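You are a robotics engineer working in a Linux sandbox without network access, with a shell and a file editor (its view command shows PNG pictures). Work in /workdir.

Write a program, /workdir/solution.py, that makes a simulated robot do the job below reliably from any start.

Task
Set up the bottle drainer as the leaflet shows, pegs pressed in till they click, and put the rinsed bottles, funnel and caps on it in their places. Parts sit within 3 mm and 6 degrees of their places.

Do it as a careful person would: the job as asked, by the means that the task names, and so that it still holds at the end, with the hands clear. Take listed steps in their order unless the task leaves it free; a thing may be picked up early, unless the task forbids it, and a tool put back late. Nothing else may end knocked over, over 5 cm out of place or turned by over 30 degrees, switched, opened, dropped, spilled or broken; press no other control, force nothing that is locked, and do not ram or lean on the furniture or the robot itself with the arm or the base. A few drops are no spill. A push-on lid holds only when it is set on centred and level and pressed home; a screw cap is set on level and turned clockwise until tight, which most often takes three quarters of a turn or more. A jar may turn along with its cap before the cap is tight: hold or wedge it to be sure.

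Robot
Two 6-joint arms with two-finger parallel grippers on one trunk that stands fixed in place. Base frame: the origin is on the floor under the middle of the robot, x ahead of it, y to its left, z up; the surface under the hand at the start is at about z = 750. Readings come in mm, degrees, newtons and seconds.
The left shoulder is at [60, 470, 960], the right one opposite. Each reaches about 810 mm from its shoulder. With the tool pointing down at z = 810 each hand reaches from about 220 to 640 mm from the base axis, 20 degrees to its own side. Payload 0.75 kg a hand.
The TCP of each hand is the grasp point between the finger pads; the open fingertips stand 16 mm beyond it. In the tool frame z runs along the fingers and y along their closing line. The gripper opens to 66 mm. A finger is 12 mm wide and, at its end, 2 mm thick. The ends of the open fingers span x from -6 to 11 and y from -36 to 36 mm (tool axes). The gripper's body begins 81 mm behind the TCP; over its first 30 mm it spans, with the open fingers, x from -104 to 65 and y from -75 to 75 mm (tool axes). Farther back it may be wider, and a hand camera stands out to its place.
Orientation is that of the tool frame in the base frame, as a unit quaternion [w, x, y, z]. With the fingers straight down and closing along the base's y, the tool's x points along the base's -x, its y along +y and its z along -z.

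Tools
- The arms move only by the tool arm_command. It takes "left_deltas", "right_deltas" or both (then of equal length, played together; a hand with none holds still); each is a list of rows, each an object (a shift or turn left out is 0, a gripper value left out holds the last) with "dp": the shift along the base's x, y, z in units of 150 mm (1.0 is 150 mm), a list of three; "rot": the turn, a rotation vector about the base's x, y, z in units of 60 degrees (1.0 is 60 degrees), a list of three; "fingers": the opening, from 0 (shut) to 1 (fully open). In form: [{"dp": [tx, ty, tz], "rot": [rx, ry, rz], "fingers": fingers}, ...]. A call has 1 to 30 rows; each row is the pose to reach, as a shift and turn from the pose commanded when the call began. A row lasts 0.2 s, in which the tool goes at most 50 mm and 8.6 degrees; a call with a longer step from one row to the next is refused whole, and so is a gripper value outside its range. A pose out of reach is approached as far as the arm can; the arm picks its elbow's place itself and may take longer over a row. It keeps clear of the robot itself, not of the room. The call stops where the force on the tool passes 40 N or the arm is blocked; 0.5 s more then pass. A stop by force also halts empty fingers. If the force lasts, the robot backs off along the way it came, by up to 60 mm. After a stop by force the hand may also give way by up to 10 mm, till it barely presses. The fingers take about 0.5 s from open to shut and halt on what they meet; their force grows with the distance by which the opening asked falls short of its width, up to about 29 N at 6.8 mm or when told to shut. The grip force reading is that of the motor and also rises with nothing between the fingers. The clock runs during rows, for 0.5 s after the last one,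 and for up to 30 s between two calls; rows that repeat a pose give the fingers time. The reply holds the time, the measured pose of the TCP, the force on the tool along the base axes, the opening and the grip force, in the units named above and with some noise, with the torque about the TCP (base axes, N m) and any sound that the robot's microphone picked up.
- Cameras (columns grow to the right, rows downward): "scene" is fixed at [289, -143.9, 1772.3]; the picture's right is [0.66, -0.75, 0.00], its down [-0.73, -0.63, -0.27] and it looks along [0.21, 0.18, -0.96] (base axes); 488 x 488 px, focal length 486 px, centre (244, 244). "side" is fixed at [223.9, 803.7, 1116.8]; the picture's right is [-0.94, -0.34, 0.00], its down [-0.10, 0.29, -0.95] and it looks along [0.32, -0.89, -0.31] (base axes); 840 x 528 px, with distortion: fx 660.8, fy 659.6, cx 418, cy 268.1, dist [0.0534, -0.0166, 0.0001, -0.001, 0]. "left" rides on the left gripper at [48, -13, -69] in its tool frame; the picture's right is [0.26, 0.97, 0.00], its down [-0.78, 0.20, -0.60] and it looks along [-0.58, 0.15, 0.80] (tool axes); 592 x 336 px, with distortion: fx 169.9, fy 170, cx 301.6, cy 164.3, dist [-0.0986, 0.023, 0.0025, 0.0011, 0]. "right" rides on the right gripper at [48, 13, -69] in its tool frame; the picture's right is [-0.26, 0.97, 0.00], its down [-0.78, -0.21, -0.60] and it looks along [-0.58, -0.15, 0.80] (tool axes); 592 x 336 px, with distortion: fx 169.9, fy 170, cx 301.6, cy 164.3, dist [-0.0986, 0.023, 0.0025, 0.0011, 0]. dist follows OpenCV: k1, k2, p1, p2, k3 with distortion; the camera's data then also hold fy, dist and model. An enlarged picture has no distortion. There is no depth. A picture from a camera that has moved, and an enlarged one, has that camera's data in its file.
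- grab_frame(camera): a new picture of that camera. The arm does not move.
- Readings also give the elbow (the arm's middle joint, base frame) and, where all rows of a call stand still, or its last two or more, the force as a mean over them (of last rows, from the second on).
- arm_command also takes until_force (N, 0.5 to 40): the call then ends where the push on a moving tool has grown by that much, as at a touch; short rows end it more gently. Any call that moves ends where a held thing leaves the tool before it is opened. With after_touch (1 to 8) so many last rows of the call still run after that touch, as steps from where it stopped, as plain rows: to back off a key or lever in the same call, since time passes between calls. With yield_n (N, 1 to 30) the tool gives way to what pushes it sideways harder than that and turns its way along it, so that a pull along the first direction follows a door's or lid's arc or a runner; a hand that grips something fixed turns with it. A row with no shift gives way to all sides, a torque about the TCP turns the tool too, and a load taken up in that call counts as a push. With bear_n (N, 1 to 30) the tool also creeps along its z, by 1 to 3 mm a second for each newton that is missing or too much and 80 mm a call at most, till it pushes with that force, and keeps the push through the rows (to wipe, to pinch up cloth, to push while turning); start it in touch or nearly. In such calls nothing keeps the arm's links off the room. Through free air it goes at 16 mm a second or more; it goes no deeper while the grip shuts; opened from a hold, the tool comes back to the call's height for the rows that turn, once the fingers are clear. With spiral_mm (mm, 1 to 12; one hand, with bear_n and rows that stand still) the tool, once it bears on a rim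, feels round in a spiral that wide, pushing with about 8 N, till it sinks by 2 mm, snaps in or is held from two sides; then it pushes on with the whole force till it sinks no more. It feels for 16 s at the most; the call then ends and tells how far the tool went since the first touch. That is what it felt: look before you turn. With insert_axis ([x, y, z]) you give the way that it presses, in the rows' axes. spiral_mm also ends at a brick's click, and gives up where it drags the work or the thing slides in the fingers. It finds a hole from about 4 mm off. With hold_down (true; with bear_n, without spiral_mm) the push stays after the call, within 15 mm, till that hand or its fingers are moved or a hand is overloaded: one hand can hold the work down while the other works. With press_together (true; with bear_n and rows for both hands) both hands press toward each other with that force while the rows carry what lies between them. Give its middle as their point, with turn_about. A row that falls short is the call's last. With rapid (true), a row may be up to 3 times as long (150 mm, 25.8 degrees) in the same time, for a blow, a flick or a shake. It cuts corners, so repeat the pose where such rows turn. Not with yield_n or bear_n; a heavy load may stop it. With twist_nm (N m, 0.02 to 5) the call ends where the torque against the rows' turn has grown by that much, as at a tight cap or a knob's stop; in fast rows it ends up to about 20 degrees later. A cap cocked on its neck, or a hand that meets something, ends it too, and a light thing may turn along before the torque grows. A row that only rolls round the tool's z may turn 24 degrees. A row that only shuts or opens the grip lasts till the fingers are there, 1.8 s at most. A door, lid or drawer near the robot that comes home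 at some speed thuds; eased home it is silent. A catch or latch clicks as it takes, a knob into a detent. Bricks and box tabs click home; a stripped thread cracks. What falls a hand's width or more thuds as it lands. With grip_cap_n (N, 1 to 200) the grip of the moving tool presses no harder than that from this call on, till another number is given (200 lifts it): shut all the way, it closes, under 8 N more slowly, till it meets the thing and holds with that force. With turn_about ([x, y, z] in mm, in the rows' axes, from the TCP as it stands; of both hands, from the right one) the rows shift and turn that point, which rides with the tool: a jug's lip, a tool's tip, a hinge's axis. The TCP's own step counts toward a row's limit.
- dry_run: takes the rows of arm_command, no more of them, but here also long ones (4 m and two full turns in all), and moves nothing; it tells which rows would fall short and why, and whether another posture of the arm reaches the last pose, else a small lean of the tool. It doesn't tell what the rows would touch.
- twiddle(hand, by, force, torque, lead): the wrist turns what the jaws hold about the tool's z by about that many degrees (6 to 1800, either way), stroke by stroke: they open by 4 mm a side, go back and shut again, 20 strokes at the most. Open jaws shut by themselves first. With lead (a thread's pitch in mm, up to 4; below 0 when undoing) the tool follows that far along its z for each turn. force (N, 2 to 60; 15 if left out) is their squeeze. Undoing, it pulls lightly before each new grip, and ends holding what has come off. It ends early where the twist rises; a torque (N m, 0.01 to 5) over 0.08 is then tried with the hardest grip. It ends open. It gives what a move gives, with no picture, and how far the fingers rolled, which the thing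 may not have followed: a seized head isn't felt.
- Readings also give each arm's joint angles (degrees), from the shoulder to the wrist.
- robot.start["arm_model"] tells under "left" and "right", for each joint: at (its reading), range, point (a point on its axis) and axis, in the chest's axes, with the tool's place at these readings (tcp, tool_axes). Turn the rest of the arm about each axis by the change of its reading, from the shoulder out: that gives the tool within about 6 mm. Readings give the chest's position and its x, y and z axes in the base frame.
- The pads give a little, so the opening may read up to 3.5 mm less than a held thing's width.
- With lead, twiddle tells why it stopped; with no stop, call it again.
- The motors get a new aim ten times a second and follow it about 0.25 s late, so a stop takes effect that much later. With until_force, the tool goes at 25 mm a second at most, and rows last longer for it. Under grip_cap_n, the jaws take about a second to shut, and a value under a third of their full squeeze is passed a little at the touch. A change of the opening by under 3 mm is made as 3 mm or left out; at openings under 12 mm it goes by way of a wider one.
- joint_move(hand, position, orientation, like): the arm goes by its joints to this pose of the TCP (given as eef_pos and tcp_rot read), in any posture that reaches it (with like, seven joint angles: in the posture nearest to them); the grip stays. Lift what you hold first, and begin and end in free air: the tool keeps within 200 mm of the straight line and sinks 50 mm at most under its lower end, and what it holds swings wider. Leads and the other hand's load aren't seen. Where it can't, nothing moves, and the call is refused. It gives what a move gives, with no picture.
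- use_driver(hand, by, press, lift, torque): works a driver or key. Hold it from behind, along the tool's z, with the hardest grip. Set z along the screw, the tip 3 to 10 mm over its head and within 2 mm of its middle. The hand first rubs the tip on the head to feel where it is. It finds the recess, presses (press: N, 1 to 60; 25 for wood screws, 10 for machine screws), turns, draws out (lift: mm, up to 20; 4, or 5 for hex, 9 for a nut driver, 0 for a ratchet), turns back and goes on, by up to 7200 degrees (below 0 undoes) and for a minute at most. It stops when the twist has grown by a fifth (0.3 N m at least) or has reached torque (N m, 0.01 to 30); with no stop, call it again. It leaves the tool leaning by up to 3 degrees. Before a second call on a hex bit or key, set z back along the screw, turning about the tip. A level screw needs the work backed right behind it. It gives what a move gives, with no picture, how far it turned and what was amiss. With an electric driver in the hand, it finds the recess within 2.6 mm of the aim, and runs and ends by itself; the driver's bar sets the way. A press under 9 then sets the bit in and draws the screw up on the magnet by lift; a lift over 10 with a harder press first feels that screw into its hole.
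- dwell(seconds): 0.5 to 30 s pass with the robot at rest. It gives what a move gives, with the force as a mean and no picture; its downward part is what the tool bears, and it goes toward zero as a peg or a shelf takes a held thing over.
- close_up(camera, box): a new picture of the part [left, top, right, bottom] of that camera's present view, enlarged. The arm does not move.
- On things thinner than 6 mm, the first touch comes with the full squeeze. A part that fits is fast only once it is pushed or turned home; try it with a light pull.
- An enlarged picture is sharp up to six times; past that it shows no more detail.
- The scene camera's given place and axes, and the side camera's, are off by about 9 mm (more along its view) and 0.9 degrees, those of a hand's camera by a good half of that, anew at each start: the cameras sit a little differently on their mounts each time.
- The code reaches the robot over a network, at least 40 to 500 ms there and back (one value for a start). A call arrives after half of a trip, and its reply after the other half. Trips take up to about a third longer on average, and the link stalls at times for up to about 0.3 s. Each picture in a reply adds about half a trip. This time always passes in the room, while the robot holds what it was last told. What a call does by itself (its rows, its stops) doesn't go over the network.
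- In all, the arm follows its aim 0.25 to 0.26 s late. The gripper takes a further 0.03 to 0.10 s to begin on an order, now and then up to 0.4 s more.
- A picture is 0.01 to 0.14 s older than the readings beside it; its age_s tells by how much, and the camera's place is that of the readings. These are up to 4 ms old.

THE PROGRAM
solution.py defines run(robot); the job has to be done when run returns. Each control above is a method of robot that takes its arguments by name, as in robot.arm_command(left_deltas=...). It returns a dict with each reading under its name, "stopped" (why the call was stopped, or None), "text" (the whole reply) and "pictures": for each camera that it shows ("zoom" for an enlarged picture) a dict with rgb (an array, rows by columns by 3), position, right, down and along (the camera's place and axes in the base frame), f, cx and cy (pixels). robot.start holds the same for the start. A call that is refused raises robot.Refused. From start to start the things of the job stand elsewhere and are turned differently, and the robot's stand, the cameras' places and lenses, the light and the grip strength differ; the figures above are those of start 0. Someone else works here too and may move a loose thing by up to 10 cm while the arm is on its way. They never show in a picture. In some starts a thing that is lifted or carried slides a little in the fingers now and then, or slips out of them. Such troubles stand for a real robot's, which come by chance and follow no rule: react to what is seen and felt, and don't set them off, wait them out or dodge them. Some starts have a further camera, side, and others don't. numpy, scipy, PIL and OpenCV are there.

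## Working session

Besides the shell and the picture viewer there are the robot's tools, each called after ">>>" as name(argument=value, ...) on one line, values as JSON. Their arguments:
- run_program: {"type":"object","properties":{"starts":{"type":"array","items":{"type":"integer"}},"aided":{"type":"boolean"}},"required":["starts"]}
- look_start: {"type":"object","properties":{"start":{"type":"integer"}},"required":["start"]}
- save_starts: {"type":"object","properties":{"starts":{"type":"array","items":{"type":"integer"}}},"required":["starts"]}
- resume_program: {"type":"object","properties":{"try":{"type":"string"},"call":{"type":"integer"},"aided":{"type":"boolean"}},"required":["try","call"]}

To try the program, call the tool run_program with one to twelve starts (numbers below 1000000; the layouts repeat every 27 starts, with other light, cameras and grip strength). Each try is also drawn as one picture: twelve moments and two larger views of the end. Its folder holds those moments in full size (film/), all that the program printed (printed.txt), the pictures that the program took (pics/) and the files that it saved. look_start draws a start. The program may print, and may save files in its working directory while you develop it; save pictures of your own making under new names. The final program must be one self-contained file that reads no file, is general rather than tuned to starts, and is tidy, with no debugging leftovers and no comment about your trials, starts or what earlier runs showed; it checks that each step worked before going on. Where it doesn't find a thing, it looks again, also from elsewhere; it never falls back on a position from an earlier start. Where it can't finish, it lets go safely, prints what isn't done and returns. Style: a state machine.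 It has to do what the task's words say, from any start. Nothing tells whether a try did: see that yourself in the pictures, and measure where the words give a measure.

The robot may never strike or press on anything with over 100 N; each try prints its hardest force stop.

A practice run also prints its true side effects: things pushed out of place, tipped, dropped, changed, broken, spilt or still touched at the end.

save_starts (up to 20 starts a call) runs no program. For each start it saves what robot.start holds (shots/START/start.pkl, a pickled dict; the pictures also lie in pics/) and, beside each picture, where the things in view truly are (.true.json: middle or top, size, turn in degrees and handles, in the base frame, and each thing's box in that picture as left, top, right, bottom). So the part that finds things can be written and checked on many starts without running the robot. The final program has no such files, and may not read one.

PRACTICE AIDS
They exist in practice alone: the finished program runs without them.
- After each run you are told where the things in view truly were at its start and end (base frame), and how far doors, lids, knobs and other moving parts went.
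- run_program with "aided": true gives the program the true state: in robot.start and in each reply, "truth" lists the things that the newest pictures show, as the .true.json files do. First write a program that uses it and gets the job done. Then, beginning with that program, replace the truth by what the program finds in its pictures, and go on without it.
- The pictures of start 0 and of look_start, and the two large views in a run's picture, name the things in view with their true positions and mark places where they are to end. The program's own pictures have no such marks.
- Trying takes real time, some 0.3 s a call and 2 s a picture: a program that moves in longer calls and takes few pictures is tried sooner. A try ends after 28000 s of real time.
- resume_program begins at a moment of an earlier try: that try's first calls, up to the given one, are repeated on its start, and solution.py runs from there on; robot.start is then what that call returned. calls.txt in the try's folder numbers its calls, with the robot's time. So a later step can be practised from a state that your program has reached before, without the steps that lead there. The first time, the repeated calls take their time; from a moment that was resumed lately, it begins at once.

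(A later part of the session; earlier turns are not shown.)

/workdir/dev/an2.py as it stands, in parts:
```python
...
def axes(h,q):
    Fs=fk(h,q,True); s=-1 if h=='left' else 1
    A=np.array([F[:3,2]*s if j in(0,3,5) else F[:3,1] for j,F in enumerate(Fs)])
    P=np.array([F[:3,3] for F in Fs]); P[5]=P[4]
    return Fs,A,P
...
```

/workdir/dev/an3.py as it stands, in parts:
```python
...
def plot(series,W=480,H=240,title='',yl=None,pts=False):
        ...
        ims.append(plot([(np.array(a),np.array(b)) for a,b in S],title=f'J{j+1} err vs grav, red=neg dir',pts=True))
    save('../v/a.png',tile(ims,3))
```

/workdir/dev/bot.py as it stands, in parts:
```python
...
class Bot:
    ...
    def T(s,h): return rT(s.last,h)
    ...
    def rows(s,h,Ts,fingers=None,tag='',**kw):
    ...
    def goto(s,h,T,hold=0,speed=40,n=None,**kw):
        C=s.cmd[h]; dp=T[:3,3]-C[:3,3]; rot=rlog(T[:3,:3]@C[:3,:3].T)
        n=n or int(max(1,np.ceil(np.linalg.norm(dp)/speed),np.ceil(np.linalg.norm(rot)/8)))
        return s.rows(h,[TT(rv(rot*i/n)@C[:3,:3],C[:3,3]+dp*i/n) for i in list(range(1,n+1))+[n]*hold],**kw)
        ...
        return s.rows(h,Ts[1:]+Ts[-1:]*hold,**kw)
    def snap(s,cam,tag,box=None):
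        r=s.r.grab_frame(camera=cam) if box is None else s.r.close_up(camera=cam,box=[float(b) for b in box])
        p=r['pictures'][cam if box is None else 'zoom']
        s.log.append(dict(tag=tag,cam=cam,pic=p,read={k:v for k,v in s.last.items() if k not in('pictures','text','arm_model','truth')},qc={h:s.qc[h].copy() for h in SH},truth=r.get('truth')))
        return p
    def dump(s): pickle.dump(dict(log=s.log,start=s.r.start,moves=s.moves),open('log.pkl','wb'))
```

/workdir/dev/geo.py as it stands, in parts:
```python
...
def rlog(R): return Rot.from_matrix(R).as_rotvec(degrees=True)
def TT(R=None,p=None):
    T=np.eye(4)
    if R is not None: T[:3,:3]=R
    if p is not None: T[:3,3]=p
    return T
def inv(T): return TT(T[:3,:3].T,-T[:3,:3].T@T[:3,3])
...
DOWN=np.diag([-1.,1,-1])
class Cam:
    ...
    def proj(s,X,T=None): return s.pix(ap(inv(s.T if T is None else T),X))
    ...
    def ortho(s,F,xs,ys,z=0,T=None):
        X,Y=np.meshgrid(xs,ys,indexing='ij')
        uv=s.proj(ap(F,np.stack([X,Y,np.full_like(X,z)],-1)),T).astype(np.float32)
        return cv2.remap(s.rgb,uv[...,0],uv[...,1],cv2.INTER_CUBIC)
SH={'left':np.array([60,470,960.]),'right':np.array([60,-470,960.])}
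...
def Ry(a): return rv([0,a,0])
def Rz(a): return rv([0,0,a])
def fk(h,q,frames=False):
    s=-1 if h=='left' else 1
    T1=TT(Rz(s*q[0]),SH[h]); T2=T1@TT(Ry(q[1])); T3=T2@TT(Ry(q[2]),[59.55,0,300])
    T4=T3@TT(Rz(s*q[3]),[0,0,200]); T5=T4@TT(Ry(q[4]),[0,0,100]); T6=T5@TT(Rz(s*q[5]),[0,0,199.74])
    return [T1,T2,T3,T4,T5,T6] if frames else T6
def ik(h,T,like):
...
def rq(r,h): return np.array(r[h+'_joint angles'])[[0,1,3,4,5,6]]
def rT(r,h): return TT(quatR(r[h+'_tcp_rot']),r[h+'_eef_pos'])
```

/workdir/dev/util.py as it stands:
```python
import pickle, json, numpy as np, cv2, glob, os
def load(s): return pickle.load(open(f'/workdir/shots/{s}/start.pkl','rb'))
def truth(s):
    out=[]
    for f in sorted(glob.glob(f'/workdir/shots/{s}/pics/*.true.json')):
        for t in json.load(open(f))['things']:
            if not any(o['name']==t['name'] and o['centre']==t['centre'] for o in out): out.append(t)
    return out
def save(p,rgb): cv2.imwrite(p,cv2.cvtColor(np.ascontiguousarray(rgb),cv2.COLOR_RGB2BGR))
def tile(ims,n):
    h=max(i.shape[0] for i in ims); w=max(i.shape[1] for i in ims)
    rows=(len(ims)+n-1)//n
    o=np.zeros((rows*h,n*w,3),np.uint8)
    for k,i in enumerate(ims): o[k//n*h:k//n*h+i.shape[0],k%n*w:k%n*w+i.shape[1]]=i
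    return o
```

```bash
cd /workdir/dev; cat > an5.py <<'E'
from an2 import *
np.set_printoptions(precision=3)
D=pickle.load(open('../runs/008_start13/log.pkl','rb')); M=D['moves']
R=[m['read'] for m in M if m['h']=='right'][20:200]
for k in('left_eef_pos','left_tcp_rot','left_joint angles','left_elbow','left_ft_force','left_opening'): print(k,np.std([r[k] for r in R],0))
for h in SH:
  X=[]
  for l in D['log']:
    if l['cam']==h:
        m=inv(rT(l['read'],h))@Cam(l['pic']).T; m2=inv(fk(h,rq(l['read'],h)))@Cam(l['pic']).T
        X.append(np.r_[m[:3,3],rlog(m[:3,:3]),m2[:3,3],rlog(m2[:3,:3])])
  X=np.array(X); print(h,X[:12].std(0),'\n',X[12:].std(0),'\n',X.mean(0))
# stiffness from force reading
for h in SH:
  for j in range(6):
    m=[x for x in M if x['h']==h and x['tag']==f'hys{j}']; A=[];B=[]
    for x in m:
        q=rq(x['read'],h); Fs,Ax,P=axes(h,q); p=np.array(x['read'][h+'_eef_pos'])
        F=np.array(x['read'][h+'_ft_force']); Tq=np.array(x['read'][h+'_wrist_torque'])
        A.append(q[j]-x['qc'][j]); B.append((np.cross((p-P[j])/1000,F)+Tq)@Ax[j])
    c=np.polyfit(A,B,1); print(h,j,'Nm/deg',c,'res',np.std(np.polyval(c,A)-B),'range',np.ptp(B))
print([m['read']['text'] for m in M][50])
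E
python3 an5.py
```

```text
left_eef_pos [0.068 0.078 0.113]
left_tcp_rot [0.001 0.    0.    0.   ]
left_joint angles [0.    0.055 0.    0.013 0.042 0.061 0.05 ]
left_elbow [0.495 0.03  0.271]
left_ft_force [0.588 0.638 0.593]
left_opening 2.842170943040401e-14
left [0.174 0.212 0.157 0.041 0.06  0.04  0.335 0.215 0.25  0.039 0.044 0.031] 
 [0.207 0.212 0.161 0.047 0.052 0.042 0.252 0.274 0.294 0.046 0.048 0.054] 
 [ 47.907 -12.538 -69.086 -31.194 -24.013  72.495  47.806 -12.616 -69.054 -31.229 -24.034  72.448]
right [0.163 0.146 0.163 0.055 0.046 0.036 0.246 0.227 0.225 0.03  0.031 0.026] 
 [0.651 0.683 0.315 0.062 0.073 0.056 0.684 0.65  0.358 0.064 0.055 0.058] 
 [ 46.888  12.866 -68.151 -25.736 -33.407 100.823  46.846  12.856 -68.104 -25.755 -33.451 100.865]
left 0 Nm/deg [ 2.179 -0.096] res 0.40768941161375527 range 1.6207900000000008
left 1 Nm/deg [ 1.016 -0.091] res 0.46653942157279366 range 3.472708062197115
left 2 Nm/deg [ 6.074 -0.335] res 1.166859268889792 range 7.48338783989318
left 3 Nm/deg [ 0.236 -0.111] res 0.05203819635357165 range 0.35205709164790633
left 4 Nm/deg [ 1.329 -0.99 ] res 0.4708311413231243 range 2.823938948377736
left 5 Nm/deg [0.035 0.018] res 0.04735813902278792 range 0.18881006223112684
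right 0 Nm/deg [1.236 0.185] res 0.44575391376603163 range 1.4803700000000002
right 1 Nm/deg [ 1.125 -0.075] res 0.49186688107426035 range 4.051720656235638
right 2 Nm/deg [5.833 2.314] res 1.0695142436930458 range 5.626657044036222
right 3 Nm/deg [ 0.087 -0.114] res 0.048661067590273825 range 0.20241062171221819
right 4 Nm/deg [ 1.125 -1.309] res 0.3953652664889547 range 1.8575227216857586
right 5 Nm/deg [0.066 0.072] res 0.03934562362509045 range 0.19488137258879035
time: 55.7
left_eef_pos: [248.8, 599.6, 1102.9]
left_tcp_rot: [-0.001, -0.001, 1.0, -0.004]
left_ft_force: [-0.5, 0.0, 0.5]
left_wrist_torque: [0.0, 0.02, 0.02]
left_opening: 65.9
left_finger_force: 0.1
left_joint angles: [-34.8, -23.8, 0.0, 105.3, 0.3, 98.9, -34.7]
left_elbow: [5.0, 432.1, 1258.9]
right_eef_pos: [379.5, -68.7, 945.2]
right_tcp_rot: [0.257, -0.42, 0.862, 0.126]
right_ft_force: [0.5, 0.5, 2.8]
right_wrist_torque: [0.08, -0.02, 0.0]
right_opening: 65.9
right_finger_force: 0.0
right_joint angles: [51.3, 14.0, 0.0, 100.5, 0.7, 32.3, -1.1]
right_elbow: [142.1, -367.9, 1236.9]
right joints allow a turn about the tool's z of: [170.0, -170.0]
chest position: [0.1, -0.1, 959.8]
chest axes: [[1.0, 0.0, 0.0], [0.0, 1.0, 0.0], [0.0, 0.0, 1.0]]
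```

```bash
cd /workdir/dev; cat > exp2.py <<'E'
def run(robot):
    np.set_printoptions(precision=1,suppress=True)
    b=Bot(robot)
    b.goto('right',TT(DOWN,[250,-550,1100]))
    side=Cam(robot.start['pictures']['side'])
    def z(cam,X,w,tag,c=None):
        u=(c or side).proj(np.array(X,float)); b.snap(cam,tag,[u[0]-w,u[1]-w*.62,u[0]+w,u[1]+w*.62])
    P=np.array([300,170,900.]); d=P-side.T[:3,3]; az=np.degrees(np.arctan2(d[1],d[0]))+90
    for f in(1,0):
        for a in(0,-90):
            b.goto('left',TT(Rz(az+a)@DOWN,P),hold=4,fingers=f); z('side',P+[0,0,95],230,'grip'); b.snap('left','self')
    b.goto('left',TT(DOWN,[250,600,1100]),fingers=1)
    z('side',[430,-250,820],120,'pegs'); z('side',[462,219,785],110,'funnel'); z('side',[460,330,770],170,'bot'); z('side',[303,260,770],170,'bot2'); z('side',[400,-9,770],170,'deck')
    def show(t):
        l=b.last; print(t,l['time'],'cmd',b.cmd['right'][:3,3],'pos',l['right_eef_pos'],'F',l.get('right_mean force',l['right_ft_force']),'dq',b.q('right')-b.qc['right'],l['stopped'])
    R=Rz(50)@Ry(-35)@DOWN
    b.goto('right',TT(R,[440,30,950]),fingers=0)
    b.goto('right',TT(R,[440,30,800]),hold=3); show('hover')
    for zz in range(790,690,-10):
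        b.goto('right',TT(R,[440,30,zz]),hold=3); show('press')
        if b.last['stopped']: break
    print(b.last['text'])
    b.rows('right',[b.cmd['right']]*3); show('hold')
    r=robot.arm_command(right_deltas=[{'dp':[0,0,.2]},{'dp':[0,0,.4]},{'dp':[0,0,.6]},{'dp':[0,0,.6]},{'dp':[0,0,.6]}]); b.last=r; show('up 90')
    r=robot.arm_command(right_deltas=[{'dp':[0,0,-.03*i]} for i in range(1,30)],until_force=8); b.last=r; show('until'); print(r['text'])
    r=robot.arm_command(right_deltas=[{'dp':[0,0,0]}]*4); b.last=r; show('hold')
    r=robot.arm_command(right_deltas=[{'dp':[0,0,0]}]*20,bear_n=15,insert_axis=[0,0,-1]); b.last=r; show('bear'); print(r['text'])
    r=robot.arm_command(right_deltas=[{'dp':[0,0,0]}]*4); b.last=r; show('hold')
    r=robot.arm_command(right_deltas=[{'dp':[0,0,.2]},{'dp':[0,0,.4]},{'dp':[0,0,.6]},{'dp':[0,0,.6]},{'dp':[0,0,.6]}]); b.last=r; show('up 90')
    b.dump()
E
cat geo.py bot.py exp2.py > ../solution.py
```

```text
(no output)
```

>>> run_program(starts=[13])

```text
start 13: the program crashed; ended at 5 s after 3 calls; force stops 0; side effects: none; picture: runs/009_start13/film.png
truly, at the start (base frame, mm): bottle drainer middle [427.0, -9.0, 762.0], turned -93.0 degrees; cap rail middle [366.0, -294.0, 768.0], turned -90.0 degrees; rinsed pink bottle middle [462.0, 368.0, 771.0], turned -93.0 degrees; rinsed cap middle [300.0, -198.0, 763.0], turned -90.0 degrees; rinsed green bottle middle [458.0, 293.0, 771.0], turned -93.0 degrees; rinsed cap middle [300.0, -246.0, 763.0], turned -90.0 degrees; rinsed orange bottle middle [303.0, 301.0, 769.0], turned -93.0 degrees; rinsed cap middle [300.0, -294.0, 763.0], turned -90.0 degrees; rinsed purple bottle middle [300.0, 226.0, 769.0], turned -93.0 degrees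; rinsed cap middle [300.0, -342.0, 763.0], turned -90.0 degrees; rinsed yellow bottle middle [307.0, 376.0, 769.0], turned -93.0 degrees; rinsed cap middle [300.0, -390.0, 763.0], turned -90.0 degrees; small funnel middle [462.0, 219.0, 787.0], turned -93.0 degrees; long peg middle [428.0, -194.0, 830.0], turned -90.0 degrees; long peg middle [428.0, -234.0, 830.0], turned -90.0 degrees; long peg middle [428.0, -274.0, 830.0], turned -90.0 degrees
truly, at the end (base frame, mm): bottle drainer middle [427.0, -9.0, 762.0], turned -93.0 degrees; cap rail middle [366.0, -294.0, 768.0], turned -90.0 degrees; rinsed pink bottle middle [462.0, 368.0, 771.0], turned -93.0 degrees; rinsed cap middle [300.0, -198.0, 763.0], turned -90.0 degrees; rinsed green bottle middle [458.0, 293.0, 771.0], turned -93.0 degrees; rinsed cap middle [300.0, -246.0, 763.0], turned -90.0 degrees; rinsed orange bottle middle [303.0, 301.0, 769.0], turned -93.0 degrees; rinsed cap middle [300.0, -294.0, 763.0], turned -90.0 degrees; rinsed purple bottle middle [300.0, 226.0, 769.0], turned -93.0 degrees; rinsed cap middle [300.0, -342.0, 763.0], turned -90.0 degrees; rinsed yellow bottle middle [307.0, 376.0, 769.0], turned -93.0 degrees; rinsed cap middle [300.0, -390.0, 763.0], turned -90.0 degrees; small funnel middle [462.0, 219.0, 787.0], turned -93.0 degrees; long peg middle [428.0, -194.0, 830.0], turned -90.0 degrees; long peg middle [428.0, -234.0, 830.0], turned -90.0 degrees; long peg middle [428.0, -274.0, 830.0], turned -90.0 degrees
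Traceback (most recent call last):
  File "solution.py", line 115, in run
    b.goto('left',TT(Rz(az+a)@DOWN,P),hold=4,fingers=f); z('side',P+[0,0,95],230,'grip'); b.snap('left','self')
                                                         ~^^^^^^^^^^^^^^^^^^^^^^^^^^^^^^
  File "solution.py", line 111, in z
    u=(c or side).proj(np.array(X,float)); b.snap(cam,tag,[u[0]-w,u[1]-w*.62,u[0]+w,u[1]+w*.62])
                                           ~~~~~~^^^^^^^^^^^^^^^^^^^^^^^^^^^^^^^^^^^^^^^^^^^^^^^
  File "solution.py", line 100, in snap
    r=s.r.grab_frame(camera=cam) if box is None else s.r.close_up(camera=cam,box=[float(b) for b in box])
                                                     ~~~~~~~~~~~~^^^^^^^^^^^^^^^^^^^^^^^^^^^^^^^^^^^^^^^^
Refused: -2.3799242906917186 is not a number from 0 to 528
```

```bash
cd /workdir/dev; python3 - <<'E'
s=open('bot.py').read()
s=s.replace("    def snap(s,cam,tag,box=None):\n","    def snap(s,cam,tag,box=None):\n        if box is not None:\n            H,W=s.r.start['pictures'][cam]['rgb'].shape[:2]; box=np.array(box,float)\n            box[[0,2]]+=max(0,-box[0])-max(0,box[2]-W); box[[1,3]]+=max(0,-box[1])-max(0,box[3]-H); box=np.clip(box,0,[W,H,W,H])\n")
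open('bot.py','w').write(s)
E
cat geo.py bot.py exp2.py > ../solution.py
```

```text
(no output)
```

>>> run_program(starts=[13])

```text
start 13: the program ran to its end; ended at 52 s after 34 calls; force stops 1, the hardest at 40 N; side effects: none; picture: runs/010_start13/film.png
truly, at the start (base frame, mm): bottle drainer middle [427.0, -9.0, 762.0], turned -93.0 degrees; cap rail middle [366.0, -294.0, 768.0], turned -90.0 degrees; rinsed pink bottle middle [462.0, 368.0, 771.0], turned -93.0 degrees; rinsed cap middle [300.0, -198.0, 763.0], turned -90.0 degrees; rinsed green bottle middle [458.0, 293.0, 771.0], turned -93.0 degrees; rinsed cap middle [300.0, -246.0, 763.0], turned -90.0 degrees; rinsed orange bottle middle [303.0, 301.0, 769.0], turned -93.0 degrees; rinsed cap middle [300.0, -294.0, 763.0], turned -90.0 degrees; rinsed purple bottle middle [300.0, 226.0, 769.0], turned -93.0 degrees; rinsed cap middle [300.0, -342.0, 763.0], turned -90.0 degrees; rinsed yellow bottle middle [307.0, 376.0, 769.0], turned -93.0 degrees; rinsed cap middle [300.0, -390.0, 763.0], turned -90.0 degrees; small funnel middle [462.0, 219.0, 787.0], turned -93.0 degrees; long peg middle [428.0, -194.0, 830.0], turned -90.0 degrees; long peg middle [428.0, -234.0, 830.0], turned -90.0 degrees; long peg middle [428.0, -274.0, 830.0], turned -90.0 degrees
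truly, at the end (base frame, mm): bottle drainer middle [428.0, -8.0, 762.0], turned -93.0 degrees; cap rail middle [366.0, -294.0, 768.0], turned -90.0 degrees; rinsed pink bottle middle [462.0, 368.0, 771.0], turned -93.0 degrees; rinsed cap middle [300.0, -198.0, 763.0], turned -90.0 degrees; rinsed green bottle middle [458.0, 293.0, 771.0], turned -93.0 degrees; rinsed cap middle [300.0, -246.0, 763.0], turned -90.0 degrees; rinsed orange bottle middle [303.0, 301.0, 769.0], turned -93.0 degrees; rinsed cap middle [300.0, -294.0, 763.0], turned -90.0 degrees; rinsed purple bottle middle [300.0, 226.0, 769.0], turned -93.0 degrees; rinsed cap middle [300.0, -342.0, 763.0], turned -90.0 degrees; rinsed yellow bottle middle [307.0, 376.0, 769.0], turned -93.0 degrees; rinsed cap middle [300.0, -390.0, 763.0], turned -90.0 degrees; small funnel middle [462.0, 219.0, 787.0], turned -93.0 degrees; long peg middle [428.0, -194.0, 830.0], turned -90.0 degrees; long peg middle [428.0, -234.0, 830.0], turned -90.0 degrees; long peg middle [428.0, -274.0, 830.0], turned -90.0 degrees
1.  -0.7] stopped in row 25 (right hand): the force on the tool changed by as much as was asked; the commanded pose now lies on the row's line, as far along as the tool got
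time: 42.9
left_eef_pos: [247.6, 599.1, 1105.8]
left_tcp_rot: [0.0, 0.001, 1.0, -0.006]
left_ft_force: [0.3, -0.7, 0.3]
left_wrist_torque: [-0.01, 0.04, -0.01]
left_opening: 65.9
left_finger_force: 0.1
left_joint angles: [-35.0, -23.9, 0.0, 104.8, 0.6, 99.5, -35.1]
left_elbow: [5.3, 432.1, 1257.9]
right_eef_pos: [448.3, 41.1, 786.7]
right_tcp_rot: [0.306, -0.398, 0.852, 0.147]
right_ft_force: [1.8, 1.2, -0.2]
right_wrist_torque: [0.33, -0.16, 0.03]
right_opening: 0.0
right_finger_force: 0.3
right_joint angles: [53.3, 49.5, 0.0, 74.8, -5.7, 16.2, 8.0]
right_elbow: [220.0, -256.1, 1110.2]
right joints allow a turn about the tool's z of: [170.0, -180.0]
chest position: [0.1, -0.1, 959.8]
chest axes: [[1.0, 0.0, 0.0], [0.0, 1.0, 0.0], [0.0, 0.0, 1.0]]
stops so far: 1, the hardest at 40 N
stopped in row 25 (right hand): the force on the tool changed by as much as was asked; the commanded pose now lies on the row's line, as far along as the tool got
hold 44.3 cmd [440.  30. 740.] pos [447.4, 39.6, 786.6] F [1.83, 2.95, -0.54] dq [-0.2 -4.5  0.5  1.9  0.1 -1.8] None
bear 48.8 cmd [440.  30. 740.] pos [451.5, 45.3, 786.3] F [-7.94, -11.13, 14.82] dq [-0.2 -3.7  0.1  1.  -2.6 -1.1] None
time: 48.8
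left_eef_pos: [247.6, 599.0, 1105.8]
left_tcp_rot: [0.0, 0.001, 1.0, -0.006]
left_ft_force: [1.1, -0.8, 0.3]
left_mean force: [0.26, -0.06, 0.15]
left_wrist_torque: [0.03, 0.06, 0.02]
left_opening: 65.9
left_finger_force: 0.0
left_joint angles: [-35.0, -23.9, 0.0, 104.9, 0.6, 99.5, -35.1]
left_elbow: [5.3, 432.1, 1257.9]
right_eef_pos: [451.5, 45.3, 786.3]
right_tcp_rot: [0.316, -0.397, 0.848, 0.154]
right_ft_force: [-9.2, -14.1, 18.4]
right_mean force: [-7.94, -11.13, 14.82]
right_wrist_torque: [-0.27, 0.25, -0.01]
right_opening: 0.0
right_finger_force: 0.0
right_joint angles: [53.2, 50.1, 0.0, 74.4, -5.7, 14.4, 8.0]
right_elbow: [221.0, -254.8, 1107.0]
right joints allow a turn about the tool's z of: [170.0, -180.0]
chest position: [-0.2, -0.3, 959.8]
chest axes: [[1.0, 0.0, 0.0004], [0.0, 1.0, 0.0002], [-0.0004, -0.0002, 1.0]]
stops so far: 1, the hardest at 40 N
hold 50.2 cmd [440.  30. 740.] pos [451.6, 45.5, 786.3] F [-9.57, -13.37, 18.38] dq [-0.2 -3.7  0.1  1.  -2.6 -1.1] None
up 90 51.8 cmd [440.  30. 740.] pos [444.1, 34.8, 824.0] F [0.69, 0.56, -6.65] dq [-0.2 -9.1  0.2  3.1  7.3 -3.1] None
```

```bash
cd /workdir/dev; grep -E "^(hover|press|hold|up|until|bear|STOP|stopped)" ../runs/010_start13/printed.txt | cut -c1-330; python3 - <<'E'
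from util import *; from geo import *
L=pickle.load(open('../runs/010_start13/log.pkl','rb'))['log']
ims=[]
for k,l in enumerate([l for l in L if l['tag']=='grip'][:3]+[l for l in L if l['tag']=='grip'][3:]):
    c=Cam(l['pic']); T=rT(l['read'],'left')
    ax=0 if k%2==0 else 1
    R=np.array([T[:3,2],T[:3,ax],np.cross(T[:3,2],T[:3,ax])]).T
    im=c.ortho(TT(R,T[:3,3]),np.arange(-220,30,.5),np.arange(-140,140,.5))
    im=(255*(im/255.)**.5).astype(np.uint8)
    for v in range(-220,30,20): i=int((v+220)*2); cv2.line(im,(0,i),(560,i),(255,0,0) if v==0 else (90,160,255)); cv2.putText(im,str(v),(2,i-2),0,.4,(255,0,0))
    for v in range(-140,141,20): i=int((v+140)*2); cv2.line(im,(i,0),(i,500),(255,0,0) if v==0 else (90,160,255)); cv2.putText(im,str(v),(i+2,496),0,.4,(255,0,0))
    ims.append(im)
save('../v/a.png',tile(ims,2))
save('../v/b.png',tile([l['pic']['rgb'] for l in L if l['tag'] in('pegs','funnel','bot','deck')],2))
E
```

```text
hover 26.6 cmd [440.  30. 800.] pos [439.1, 28.2, 805.1] F [1.54, 1.24, 3.76] dq [-0.2 -0.9  0.5  1.8  0.5 -1.9] None
press 28.0 cmd [440.  30. 790.] pos [438.5, 27.4, 794.0] F [-0.16, -0.26, 3.94] dq [-0.2 -0.8  0.6  1.9  0.7 -1.9] None
press 29.4 cmd [440.  30. 780.] pos [438.7, 28.0, 786.9] F [-4.11, -5.39, 7.06] dq [-0.2 -1.1  0.6  2.1  0.8 -2.2] None
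press 30.7 cmd [440.  30. 770.] pos [440.5, 30.1, 786.6] F [-8.54, -11.05, 14.11] dq [-0.2 -2.1  0.7  2.   0.7 -2.2] None
press 32.1 cmd [440.  30. 760.] pos [442.3, 32.4, 786.8] F [-10.62, -14.62, 19.96] dq [-0.2 -3.1  0.9  2.   0.4 -2.2] None
press 33.5 cmd [440.  30. 750.] pos [444.7, 35.2, 786.7] F [-12.74, -17.95, 24.77] dq [-0.3 -3.9  0.8  2.1  0.4 -2.2] None
STOPPED stopped in row 3 (right hand): the force on the tool passed its limit at 40 N (the readings are from after the stop); the commanded pose is now the measured one
press 34.6 cmd [440.  30. 740.] pos [446.5, 38.9, 786.5] F [-12.37, -17.62, 26.87] dq [-0.2 -4.7  0.8  2.2  0.1 -2.4] stopped in row 3 (right hand): the force on the tool passed its limit at 40 N (the readings are from after the stop); the commanded pose is now the measured one
stopped in row 3 (right hand): the force on the tool passed its limit at 40 N (the readings are from after the stop); the commanded pose is now the measured one
hold 35.8 cmd [440.  30. 740.] pos [446.3, 39.1, 786.5] F [0.75, 0.61, 0.63] dq [-0.1 -4.7  0.8  1.8  0.1 -1.7] None
up 90 37.3 cmd [440.  30. 740.] pos [444.3, 35.6, 856.8] F [-0.25, 0.25, -6.15] dq [ -0.1 -12.2  -0.8   3.2  11.2  -3.4] None
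until 42.9 cmd [440.  30. 740.] pos [448.3, 41.1, 786.7] F [1.8, 1.2, -0.2] dq [-0.1 -4.4  0.7  0.6 -1.  -0.7] stopped in row 25 (right hand): the force on the tool changed by as much as was asked; the commanded pose now lies on the row's line, as far along as the tool got
stopped in row 25 (right hand): the force on the tool changed by as much as was asked; the commanded pose now lies on the row's line, as far along as the tool got
hold 44.3 cmd [440.  30. 740.] pos [447.4, 39.6, 786.6] F [1.83, 2.95, -0.54] dq [-0.2 -4.5  0.5  1.9  0.1 -1.8] None
bear 48.8 cmd [440.  30. 740.] pos [451.5, 45.3, 786.3] F [-7.94, -11.13, 14.82] dq [-0.2 -3.7  0.1  1.  -2.6 -1.1] None
hold 50.2 cmd [440.  30. 740.] pos [451.6, 45.5, 786.3] F [-9.57, -13.37, 18.38] dq [-0.2 -3.7  0.1  1.  -2.6 -1.1] None
up 90 51.8 cmd [440.  30. 740.] pos [444.1, 34.8, 824.0] F [0.69, 0.56, -6.65] dq [-0.2 -9.1  0.2  3.1  7.3 -3.1] None
```

View /workdir/v/a.png

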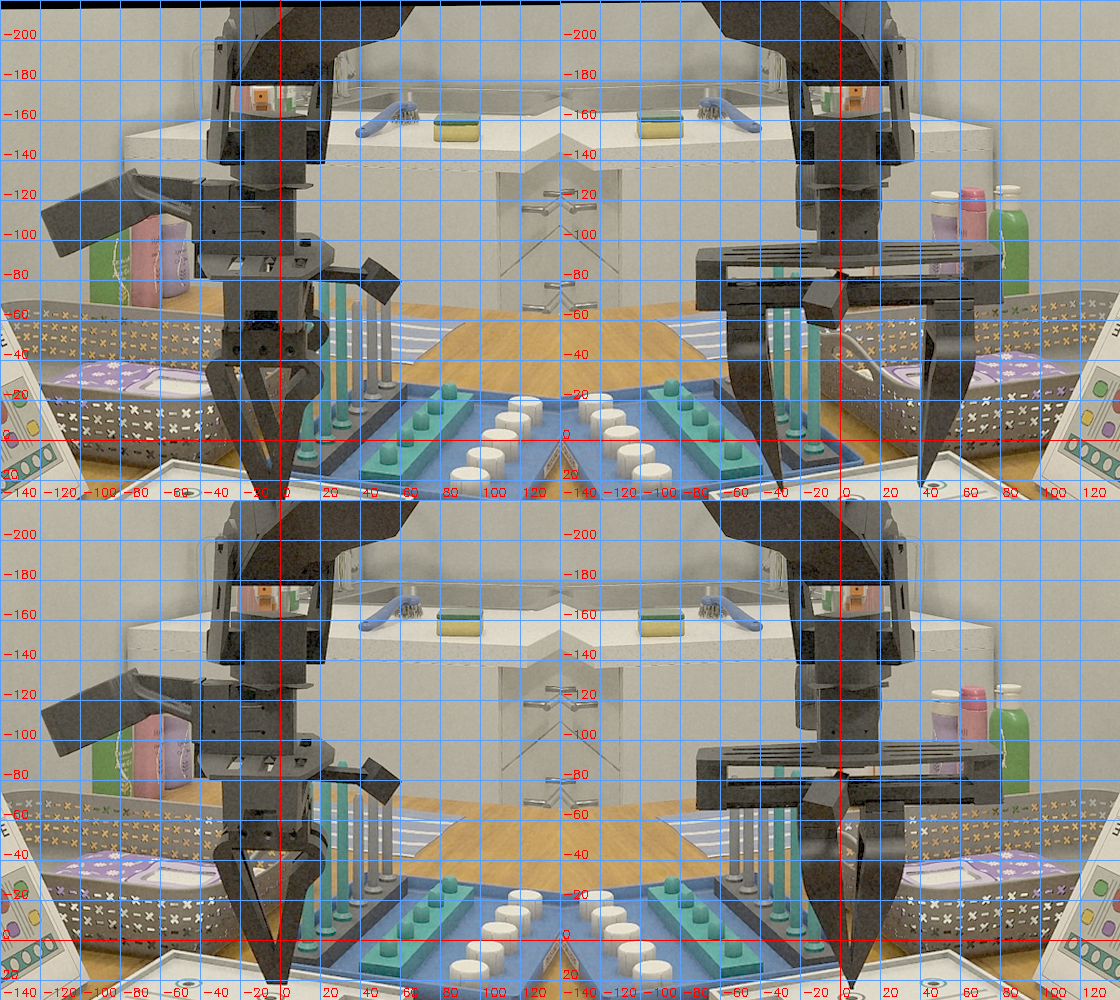

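View /workdir/v/b.png

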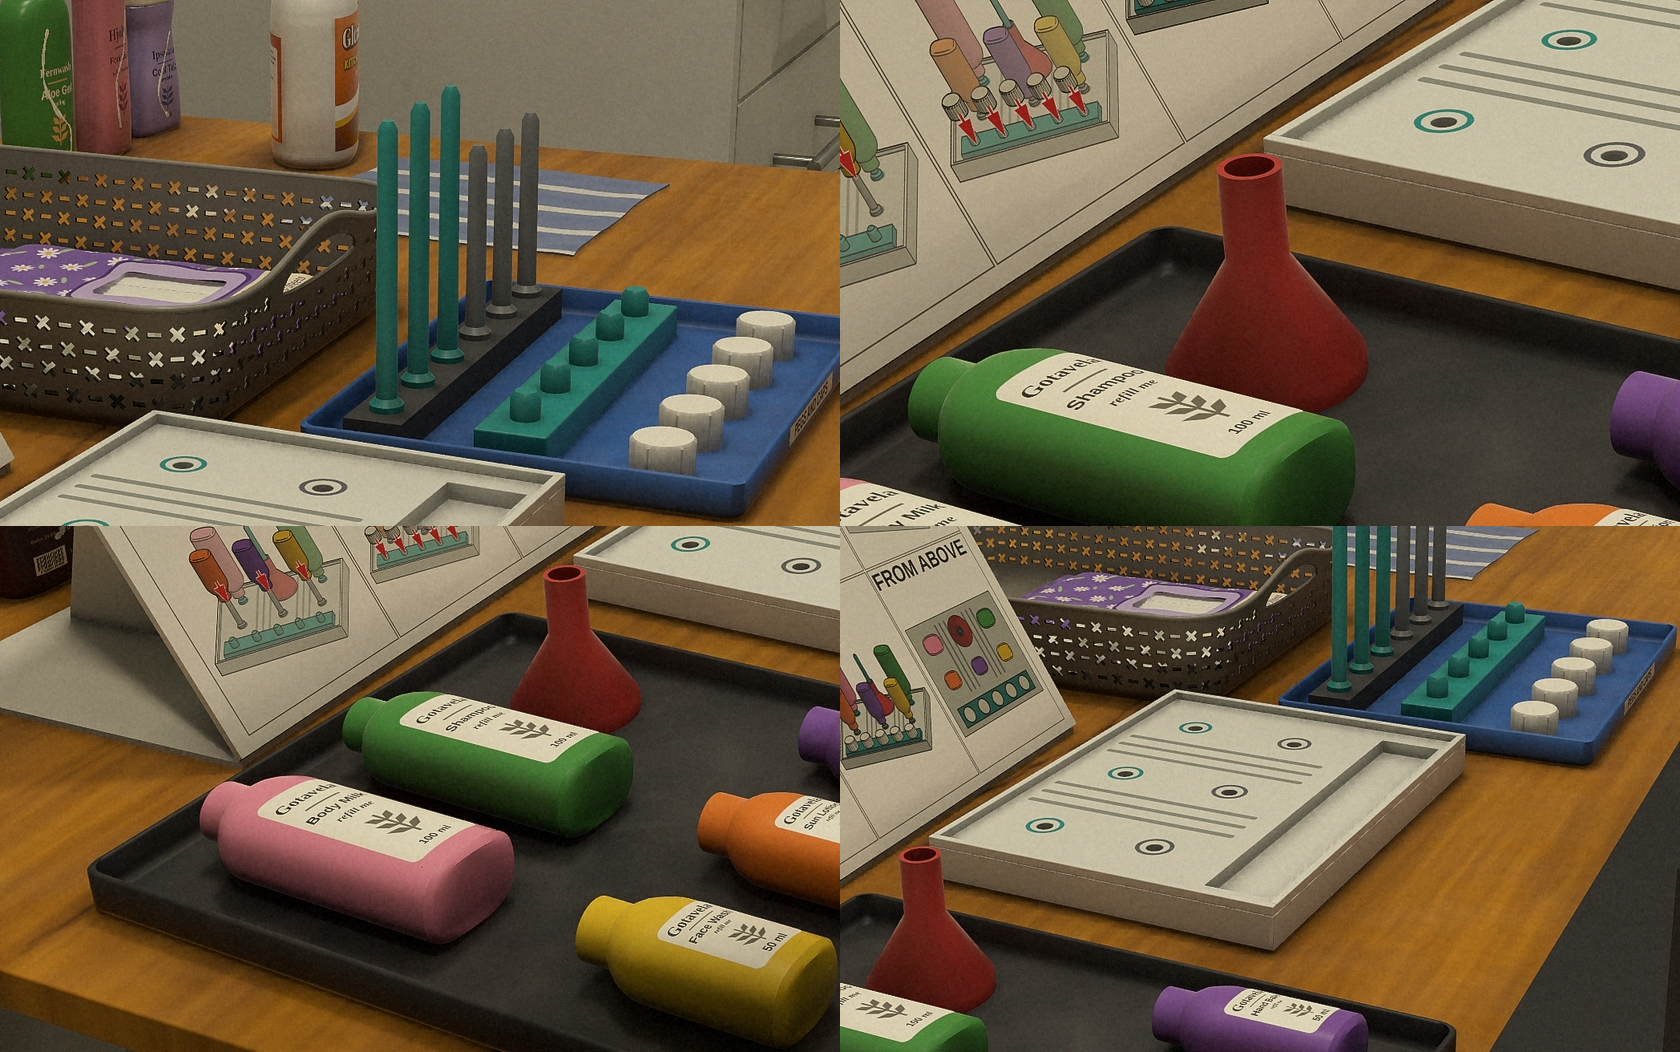

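```bash
cd /workdir/dev; cat > an6.py <<'E'
from an2 import *
from an3 import plot
def tau(h,r):
    q=rq(r,h); Fs,Ax,P=axes(h,q); p=np.array(r[h+'_eef_pos'])
    F=np.array(r.get(h+'_mean force',r[h+'_ft_force'])); Tq=np.array(r[h+'_wrist_torque'])
    return np.array([(np.cross((p-P[j])/1000,F)+Tq)@Ax[j] for j in range(6)])
if __name__=='__main__':
    ims=[]
    Ms=[pickle.load(open(f'../runs/{run}/log.pkl','rb'))['moves'] for run in('008_start13','008_start22')]
    for j in range(6):
        S=[]
        for M in Ms:
            for h in('right','left'):
                m=[x for x in M if x['h']==h and x['tag']==f'hys{j}']
                S.append((np.array([rq(x['read'],h)[j]-x['qc'][j] for x in m]),np.array([tau(h,x['read'])[j] for x in m])))
        ims.append(plot(S,title=f'J{j+1} tau vs q-qc'))
    save('../v/a.png',tile(ims,3))
    for m in pickle.load(open('../runs/010_start13/log.pkl','rb'))['moves'][-9:]:
        print(rq(m['read'],'right'),rq(m['read'],'right')-m['qc'],tau('right',m['read']))
E
python3 an6.py
```

```text
[53.1 34.1 67.1 -2.1 44.8  4.4] [-0.28 -0.54  0.34  0.71  1.13 -0.4 ] [-0.41  1.13  3.78 -0.14  2.5  -0.06]
[53.1 45.8 75.7 -3.2 23.9  5.5] [-0.28 -0.88  0.41  1.74  0.75 -1.81] [-0.35 -2.34 -1.7   0.01 -0.43  0.06]
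[53.1 47.  75.8 -3.4 22.8  5.7] [-0.28 -0.8   0.52  1.77  0.76 -1.87] [-0.06 -2.07 -1.    0.05 -0.05  0.06]
[53.1 47.8 75.8 -3.4 21.7  5.7] [-0.28 -1.16  0.6   2.02  0.73 -2.14] [-0.02 -2.93 -0.01  0.04  0.63  0.04]
[53.1 48.  75.8 -3.6 20.6  5.8] [-0.28 -2.14  0.75  2.09  0.66 -2.33] [ 0.05 -6.06 -0.16  0.03  1.03  0.02]
[53.1 48.3 75.7 -4.  19.5  6.2] [-0.28 -3.06  0.86  1.98  0.56 -2.23] [-0.27 -9.08 -1.02  0.01  0.93  0.04]
[53.2 48.8 75.3 -4.4 18.4  6.6] [-0.18 -3.81  0.75  1.89  0.41 -2.16] [ -0.5  -11.54  -1.62  -0.05   0.85   0.02]
[53.2 49.2 75.  -4.7 17.2  6.9] [-0.18 -4.7   0.81  1.92  0.13 -2.2 ] [ -0.63 -13.12  -2.72  -0.04   0.35   0.06]
[53.2 49.2 75.  -4.9 17.2  7.3] [-0.18 -4.7   0.81  1.72  0.13 -1.8 ] [-0.14 -0.73 -0.7   0.05 -0.39  0.05]
```

View /workdir/v/a.png

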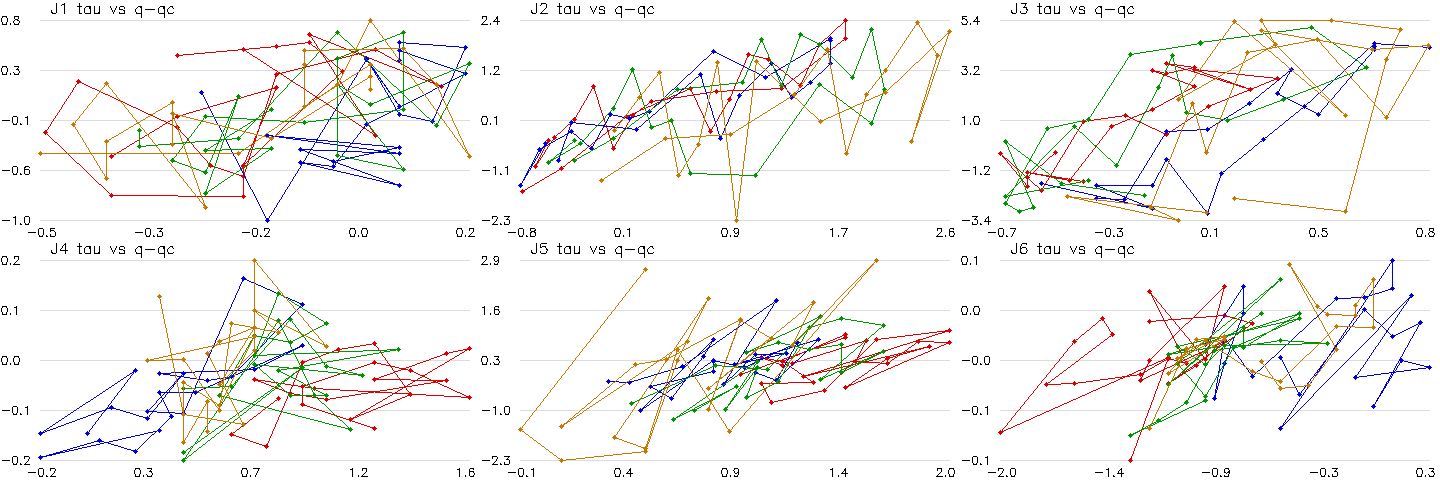

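```bash
cd /workdir
cd dev; cat > exp3.py <<'E'
def run(robot):
    np.set_printoptions(precision=2,suppress=True,linewidth=150)
    b=Bot(robot); rng=np.random.default_rng(0); h='right'
    b.goto('left',TT(DOWN,[250,600,1100]))
    for R,P in((Rz(50)@Ry(-45)@DOWN,[470,20,900]),(Rz(0)@Ry(-55)@DOWN,[470,-90,940])):
        b.goto(h,TT(R,np.array(P)+[0,0,60]))
        def Q(T): return ik(h,T,b.qc[h])
        def cyc(prof,T):
            q=Q(T); up=Q(TT(None,[0,0,30])@T)-q; sg=np.where(abs(up)>.3,np.sign(up),1); B=sg*[1.2,3.5,1.5,1.5,1.5,1.5]
            if prof==0: W=[B,B,B/2,0*B,0*B,0*B]
            if prof==1: W=[B,B]+[B*k/6 for k in(5,4,3,2,1,0,0,0)]
            if prof==2: W=[up*1.4,up*1.4,up*.7,0*B,0*B,0*B]
            if prof==3: W=[B*(-.75)**k for k in range(8)]+[0*B]*2
            if prof==4: W=[B*1.5,B*1.5,0*B,0*B,0*B]
            if prof==5:
                B[1]=0; D=np.zeros(6); D[1]=sg[1]*3.5; W=[D*max(0,1-k/7)+B*.6*(-.8)**k for k in range(10)]+[0*B]*2
            b.rows(h,[fk(h,q+w) for w in W])
        for prof in range(6):
            E=[];E2=[];E3=[]
            for k in range(8):
                T=TT(R,np.array(P)+rng.uniform(-2,2,3)); cyc(prof,T)
                e=lambda T: np.r_[b.T(h)[:3,3]-T[:3,3],rlog(b.T(h)[:3,:3]@T[:3,:3].T),b.q(h)-b.qc[h]]
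                E.append(e(T)); b.rows(h,[T]); E2.append(e(T)-E[-1])
                T=TT(None,[0,0,-10])@T; b.rows(h,[T]*3); E3.append(e(T)-E[-1])
            print('prof',prof,'mean',np.mean(E,0),'\n   sd',np.std(E,0),'\n   drift',np.sqrt(np.mean(np.square(E2),0))[:3],'desc',np.mean(E3,0)[:3],np.std(E3,0)[:3])
    T=TT(Rz(50)@Ry(-45)@DOWN,[470,20,960]); x=Rot.from_matrix(T[:3,:3]).as_quat(); q=ik(h,T,b.qc[h])
    r=robot.joint_move(hand=h,position=list(T[:3,3]),orientation=[x[3],x[0],x[1],x[2]],like=list(np.insert(q,2,0))); print(b.last['time'],q,r['text'])
    b.dump()
E
cat geo.py bot.py exp3.py > ../solution.py
```

```text
(no output)
```

>>> run_program(starts=[13])

```text
start 13: the program crashed; ended at 9 s after 6 calls; force stops 0; side effects: none; picture: runs/011_start13/film.png
truly, at the start (base frame, mm): bottle drainer middle [427.0, -9.0, 762.0], turned -93.0 degrees; cap rail middle [366.0, -294.0, 768.0], turned -90.0 degrees; rinsed pink bottle middle [462.0, 368.0, 771.0], turned -93.0 degrees; rinsed cap middle [300.0, -198.0, 763.0], turned -90.0 degrees; rinsed green bottle middle [458.0, 293.0, 771.0], turned -93.0 degrees; rinsed cap middle [300.0, -246.0, 763.0], turned -90.0 degrees; rinsed orange bottle middle [303.0, 301.0, 769.0], turned -93.0 degrees; rinsed cap middle [300.0, -294.0, 763.0], turned -90.0 degrees; rinsed purple bottle middle [300.0, 226.0, 769.0], turned -93.0 degrees; rinsed cap middle [300.0, -342.0, 763.0], turned -90.0 degrees; rinsed yellow bottle middle [307.0, 376.0, 769.0], turned -93.0 degrees; rinsed cap middle [300.0, -390.0, 763.0], turned -90.0 degrees; small funnel middle [462.0, 219.0, 787.0], turned -93.0 degrees; long peg middle [428.0, -194.0, 830.0], turned -90.0 degrees; long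 peg middle [428.0, -234.0, 830.0], turned -90.0 degrees; long peg middle [428.0, -274.0, 830.0], turned -90.0 degrees
truly, at the end (base frame, mm): bottle drainer middle [427.0, -9.0, 762.0], turned -93.0 degrees; cap rail middle [366.0, -294.0, 768.0], turned -90.0 degrees; rinsed pink bottle middle [462.0, 368.0, 771.0], turned -93.0 degrees; rinsed cap middle [300.0, -198.0, 763.0], turned -90.0 degrees; rinsed green bottle middle [458.0, 293.0, 771.0], turned -93.0 degrees; rinsed cap middle [300.0, -246.0, 763.0], turned -90.0 degrees; rinsed orange bottle middle [303.0, 301.0, 769.0], turned -93.0 degrees; rinsed cap middle [300.0, -294.0, 763.0], turned -90.0 degrees; rinsed purple bottle middle [300.0, 226.0, 769.0], turned -93.0 degrees; rinsed cap middle [300.0, -342.0, 763.0], turned -90.0 degrees; rinsed yellow bottle middle [307.0, 376.0, 769.0], turned -93.0 degrees; rinsed cap middle [300.0, -390.0, 763.0], turned -90.0 degrees; small funnel middle [462.0, 219.0, 787.0], turned -93.0 degrees; long peg middle [428.0, -194.0, 830.0], turned -90.0 degrees; long peg middle [428.0, -234.0, 830.0], turned -90.0 degrees; long peg middle [428.0, -274.0, 830.0], turned -90.0 degrees
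Traceback (most recent call last):
  File "solution.py", line 128, in run
    T=TT(R,np.array(P)+rng.uniform(-2,2,3)); cyc(prof,T)
                                             ~~~^^^^^^^^
  File "solution.py", line 124, in cyc
    b.rows(h,[fk(h,q+w) for w in W])
    ~~~~~~^^^^^^^^^^^^^^^^^^^^^^^^^^
  File "solution.py", line 83, in rows
    s.last=s.r.arm_command(**{h+'_deltas':rows},**kw)
           ~~~~~~~~~~~~~~~^^^^^^^^^^^^^^^^^^^^^^^^^^^
Refused: row 1 steps farther than a row can; nothing moved
```

```bash
cd /workdir; cat runs/011_start13/printed.txt | grep -v left_
```

```text
Traceback (most recent call last):
  File "solution.py", line 128, in run
    T=TT(R,np.array(P)+rng.uniform(-2,2,3)); cyc(prof,T)
                                             ~~~^^^^^^^^
  File "solution.py", line 124, in cyc
    b.rows(h,[fk(h,q+w) for w in W])
    ~~~~~~^^^^^^^^^^^^^^^^^^^^^^^^^^
  File "solution.py", line 83, in rows
    s.last=s.r.arm_command(**{h+'_deltas':rows},**kw)
           ~~~~~~~~~~~~~~~^^^^^^^^^^^^^^^^^^^^^^^^^^^
Refused: row 1 steps farther than a row can; nothing moved
```

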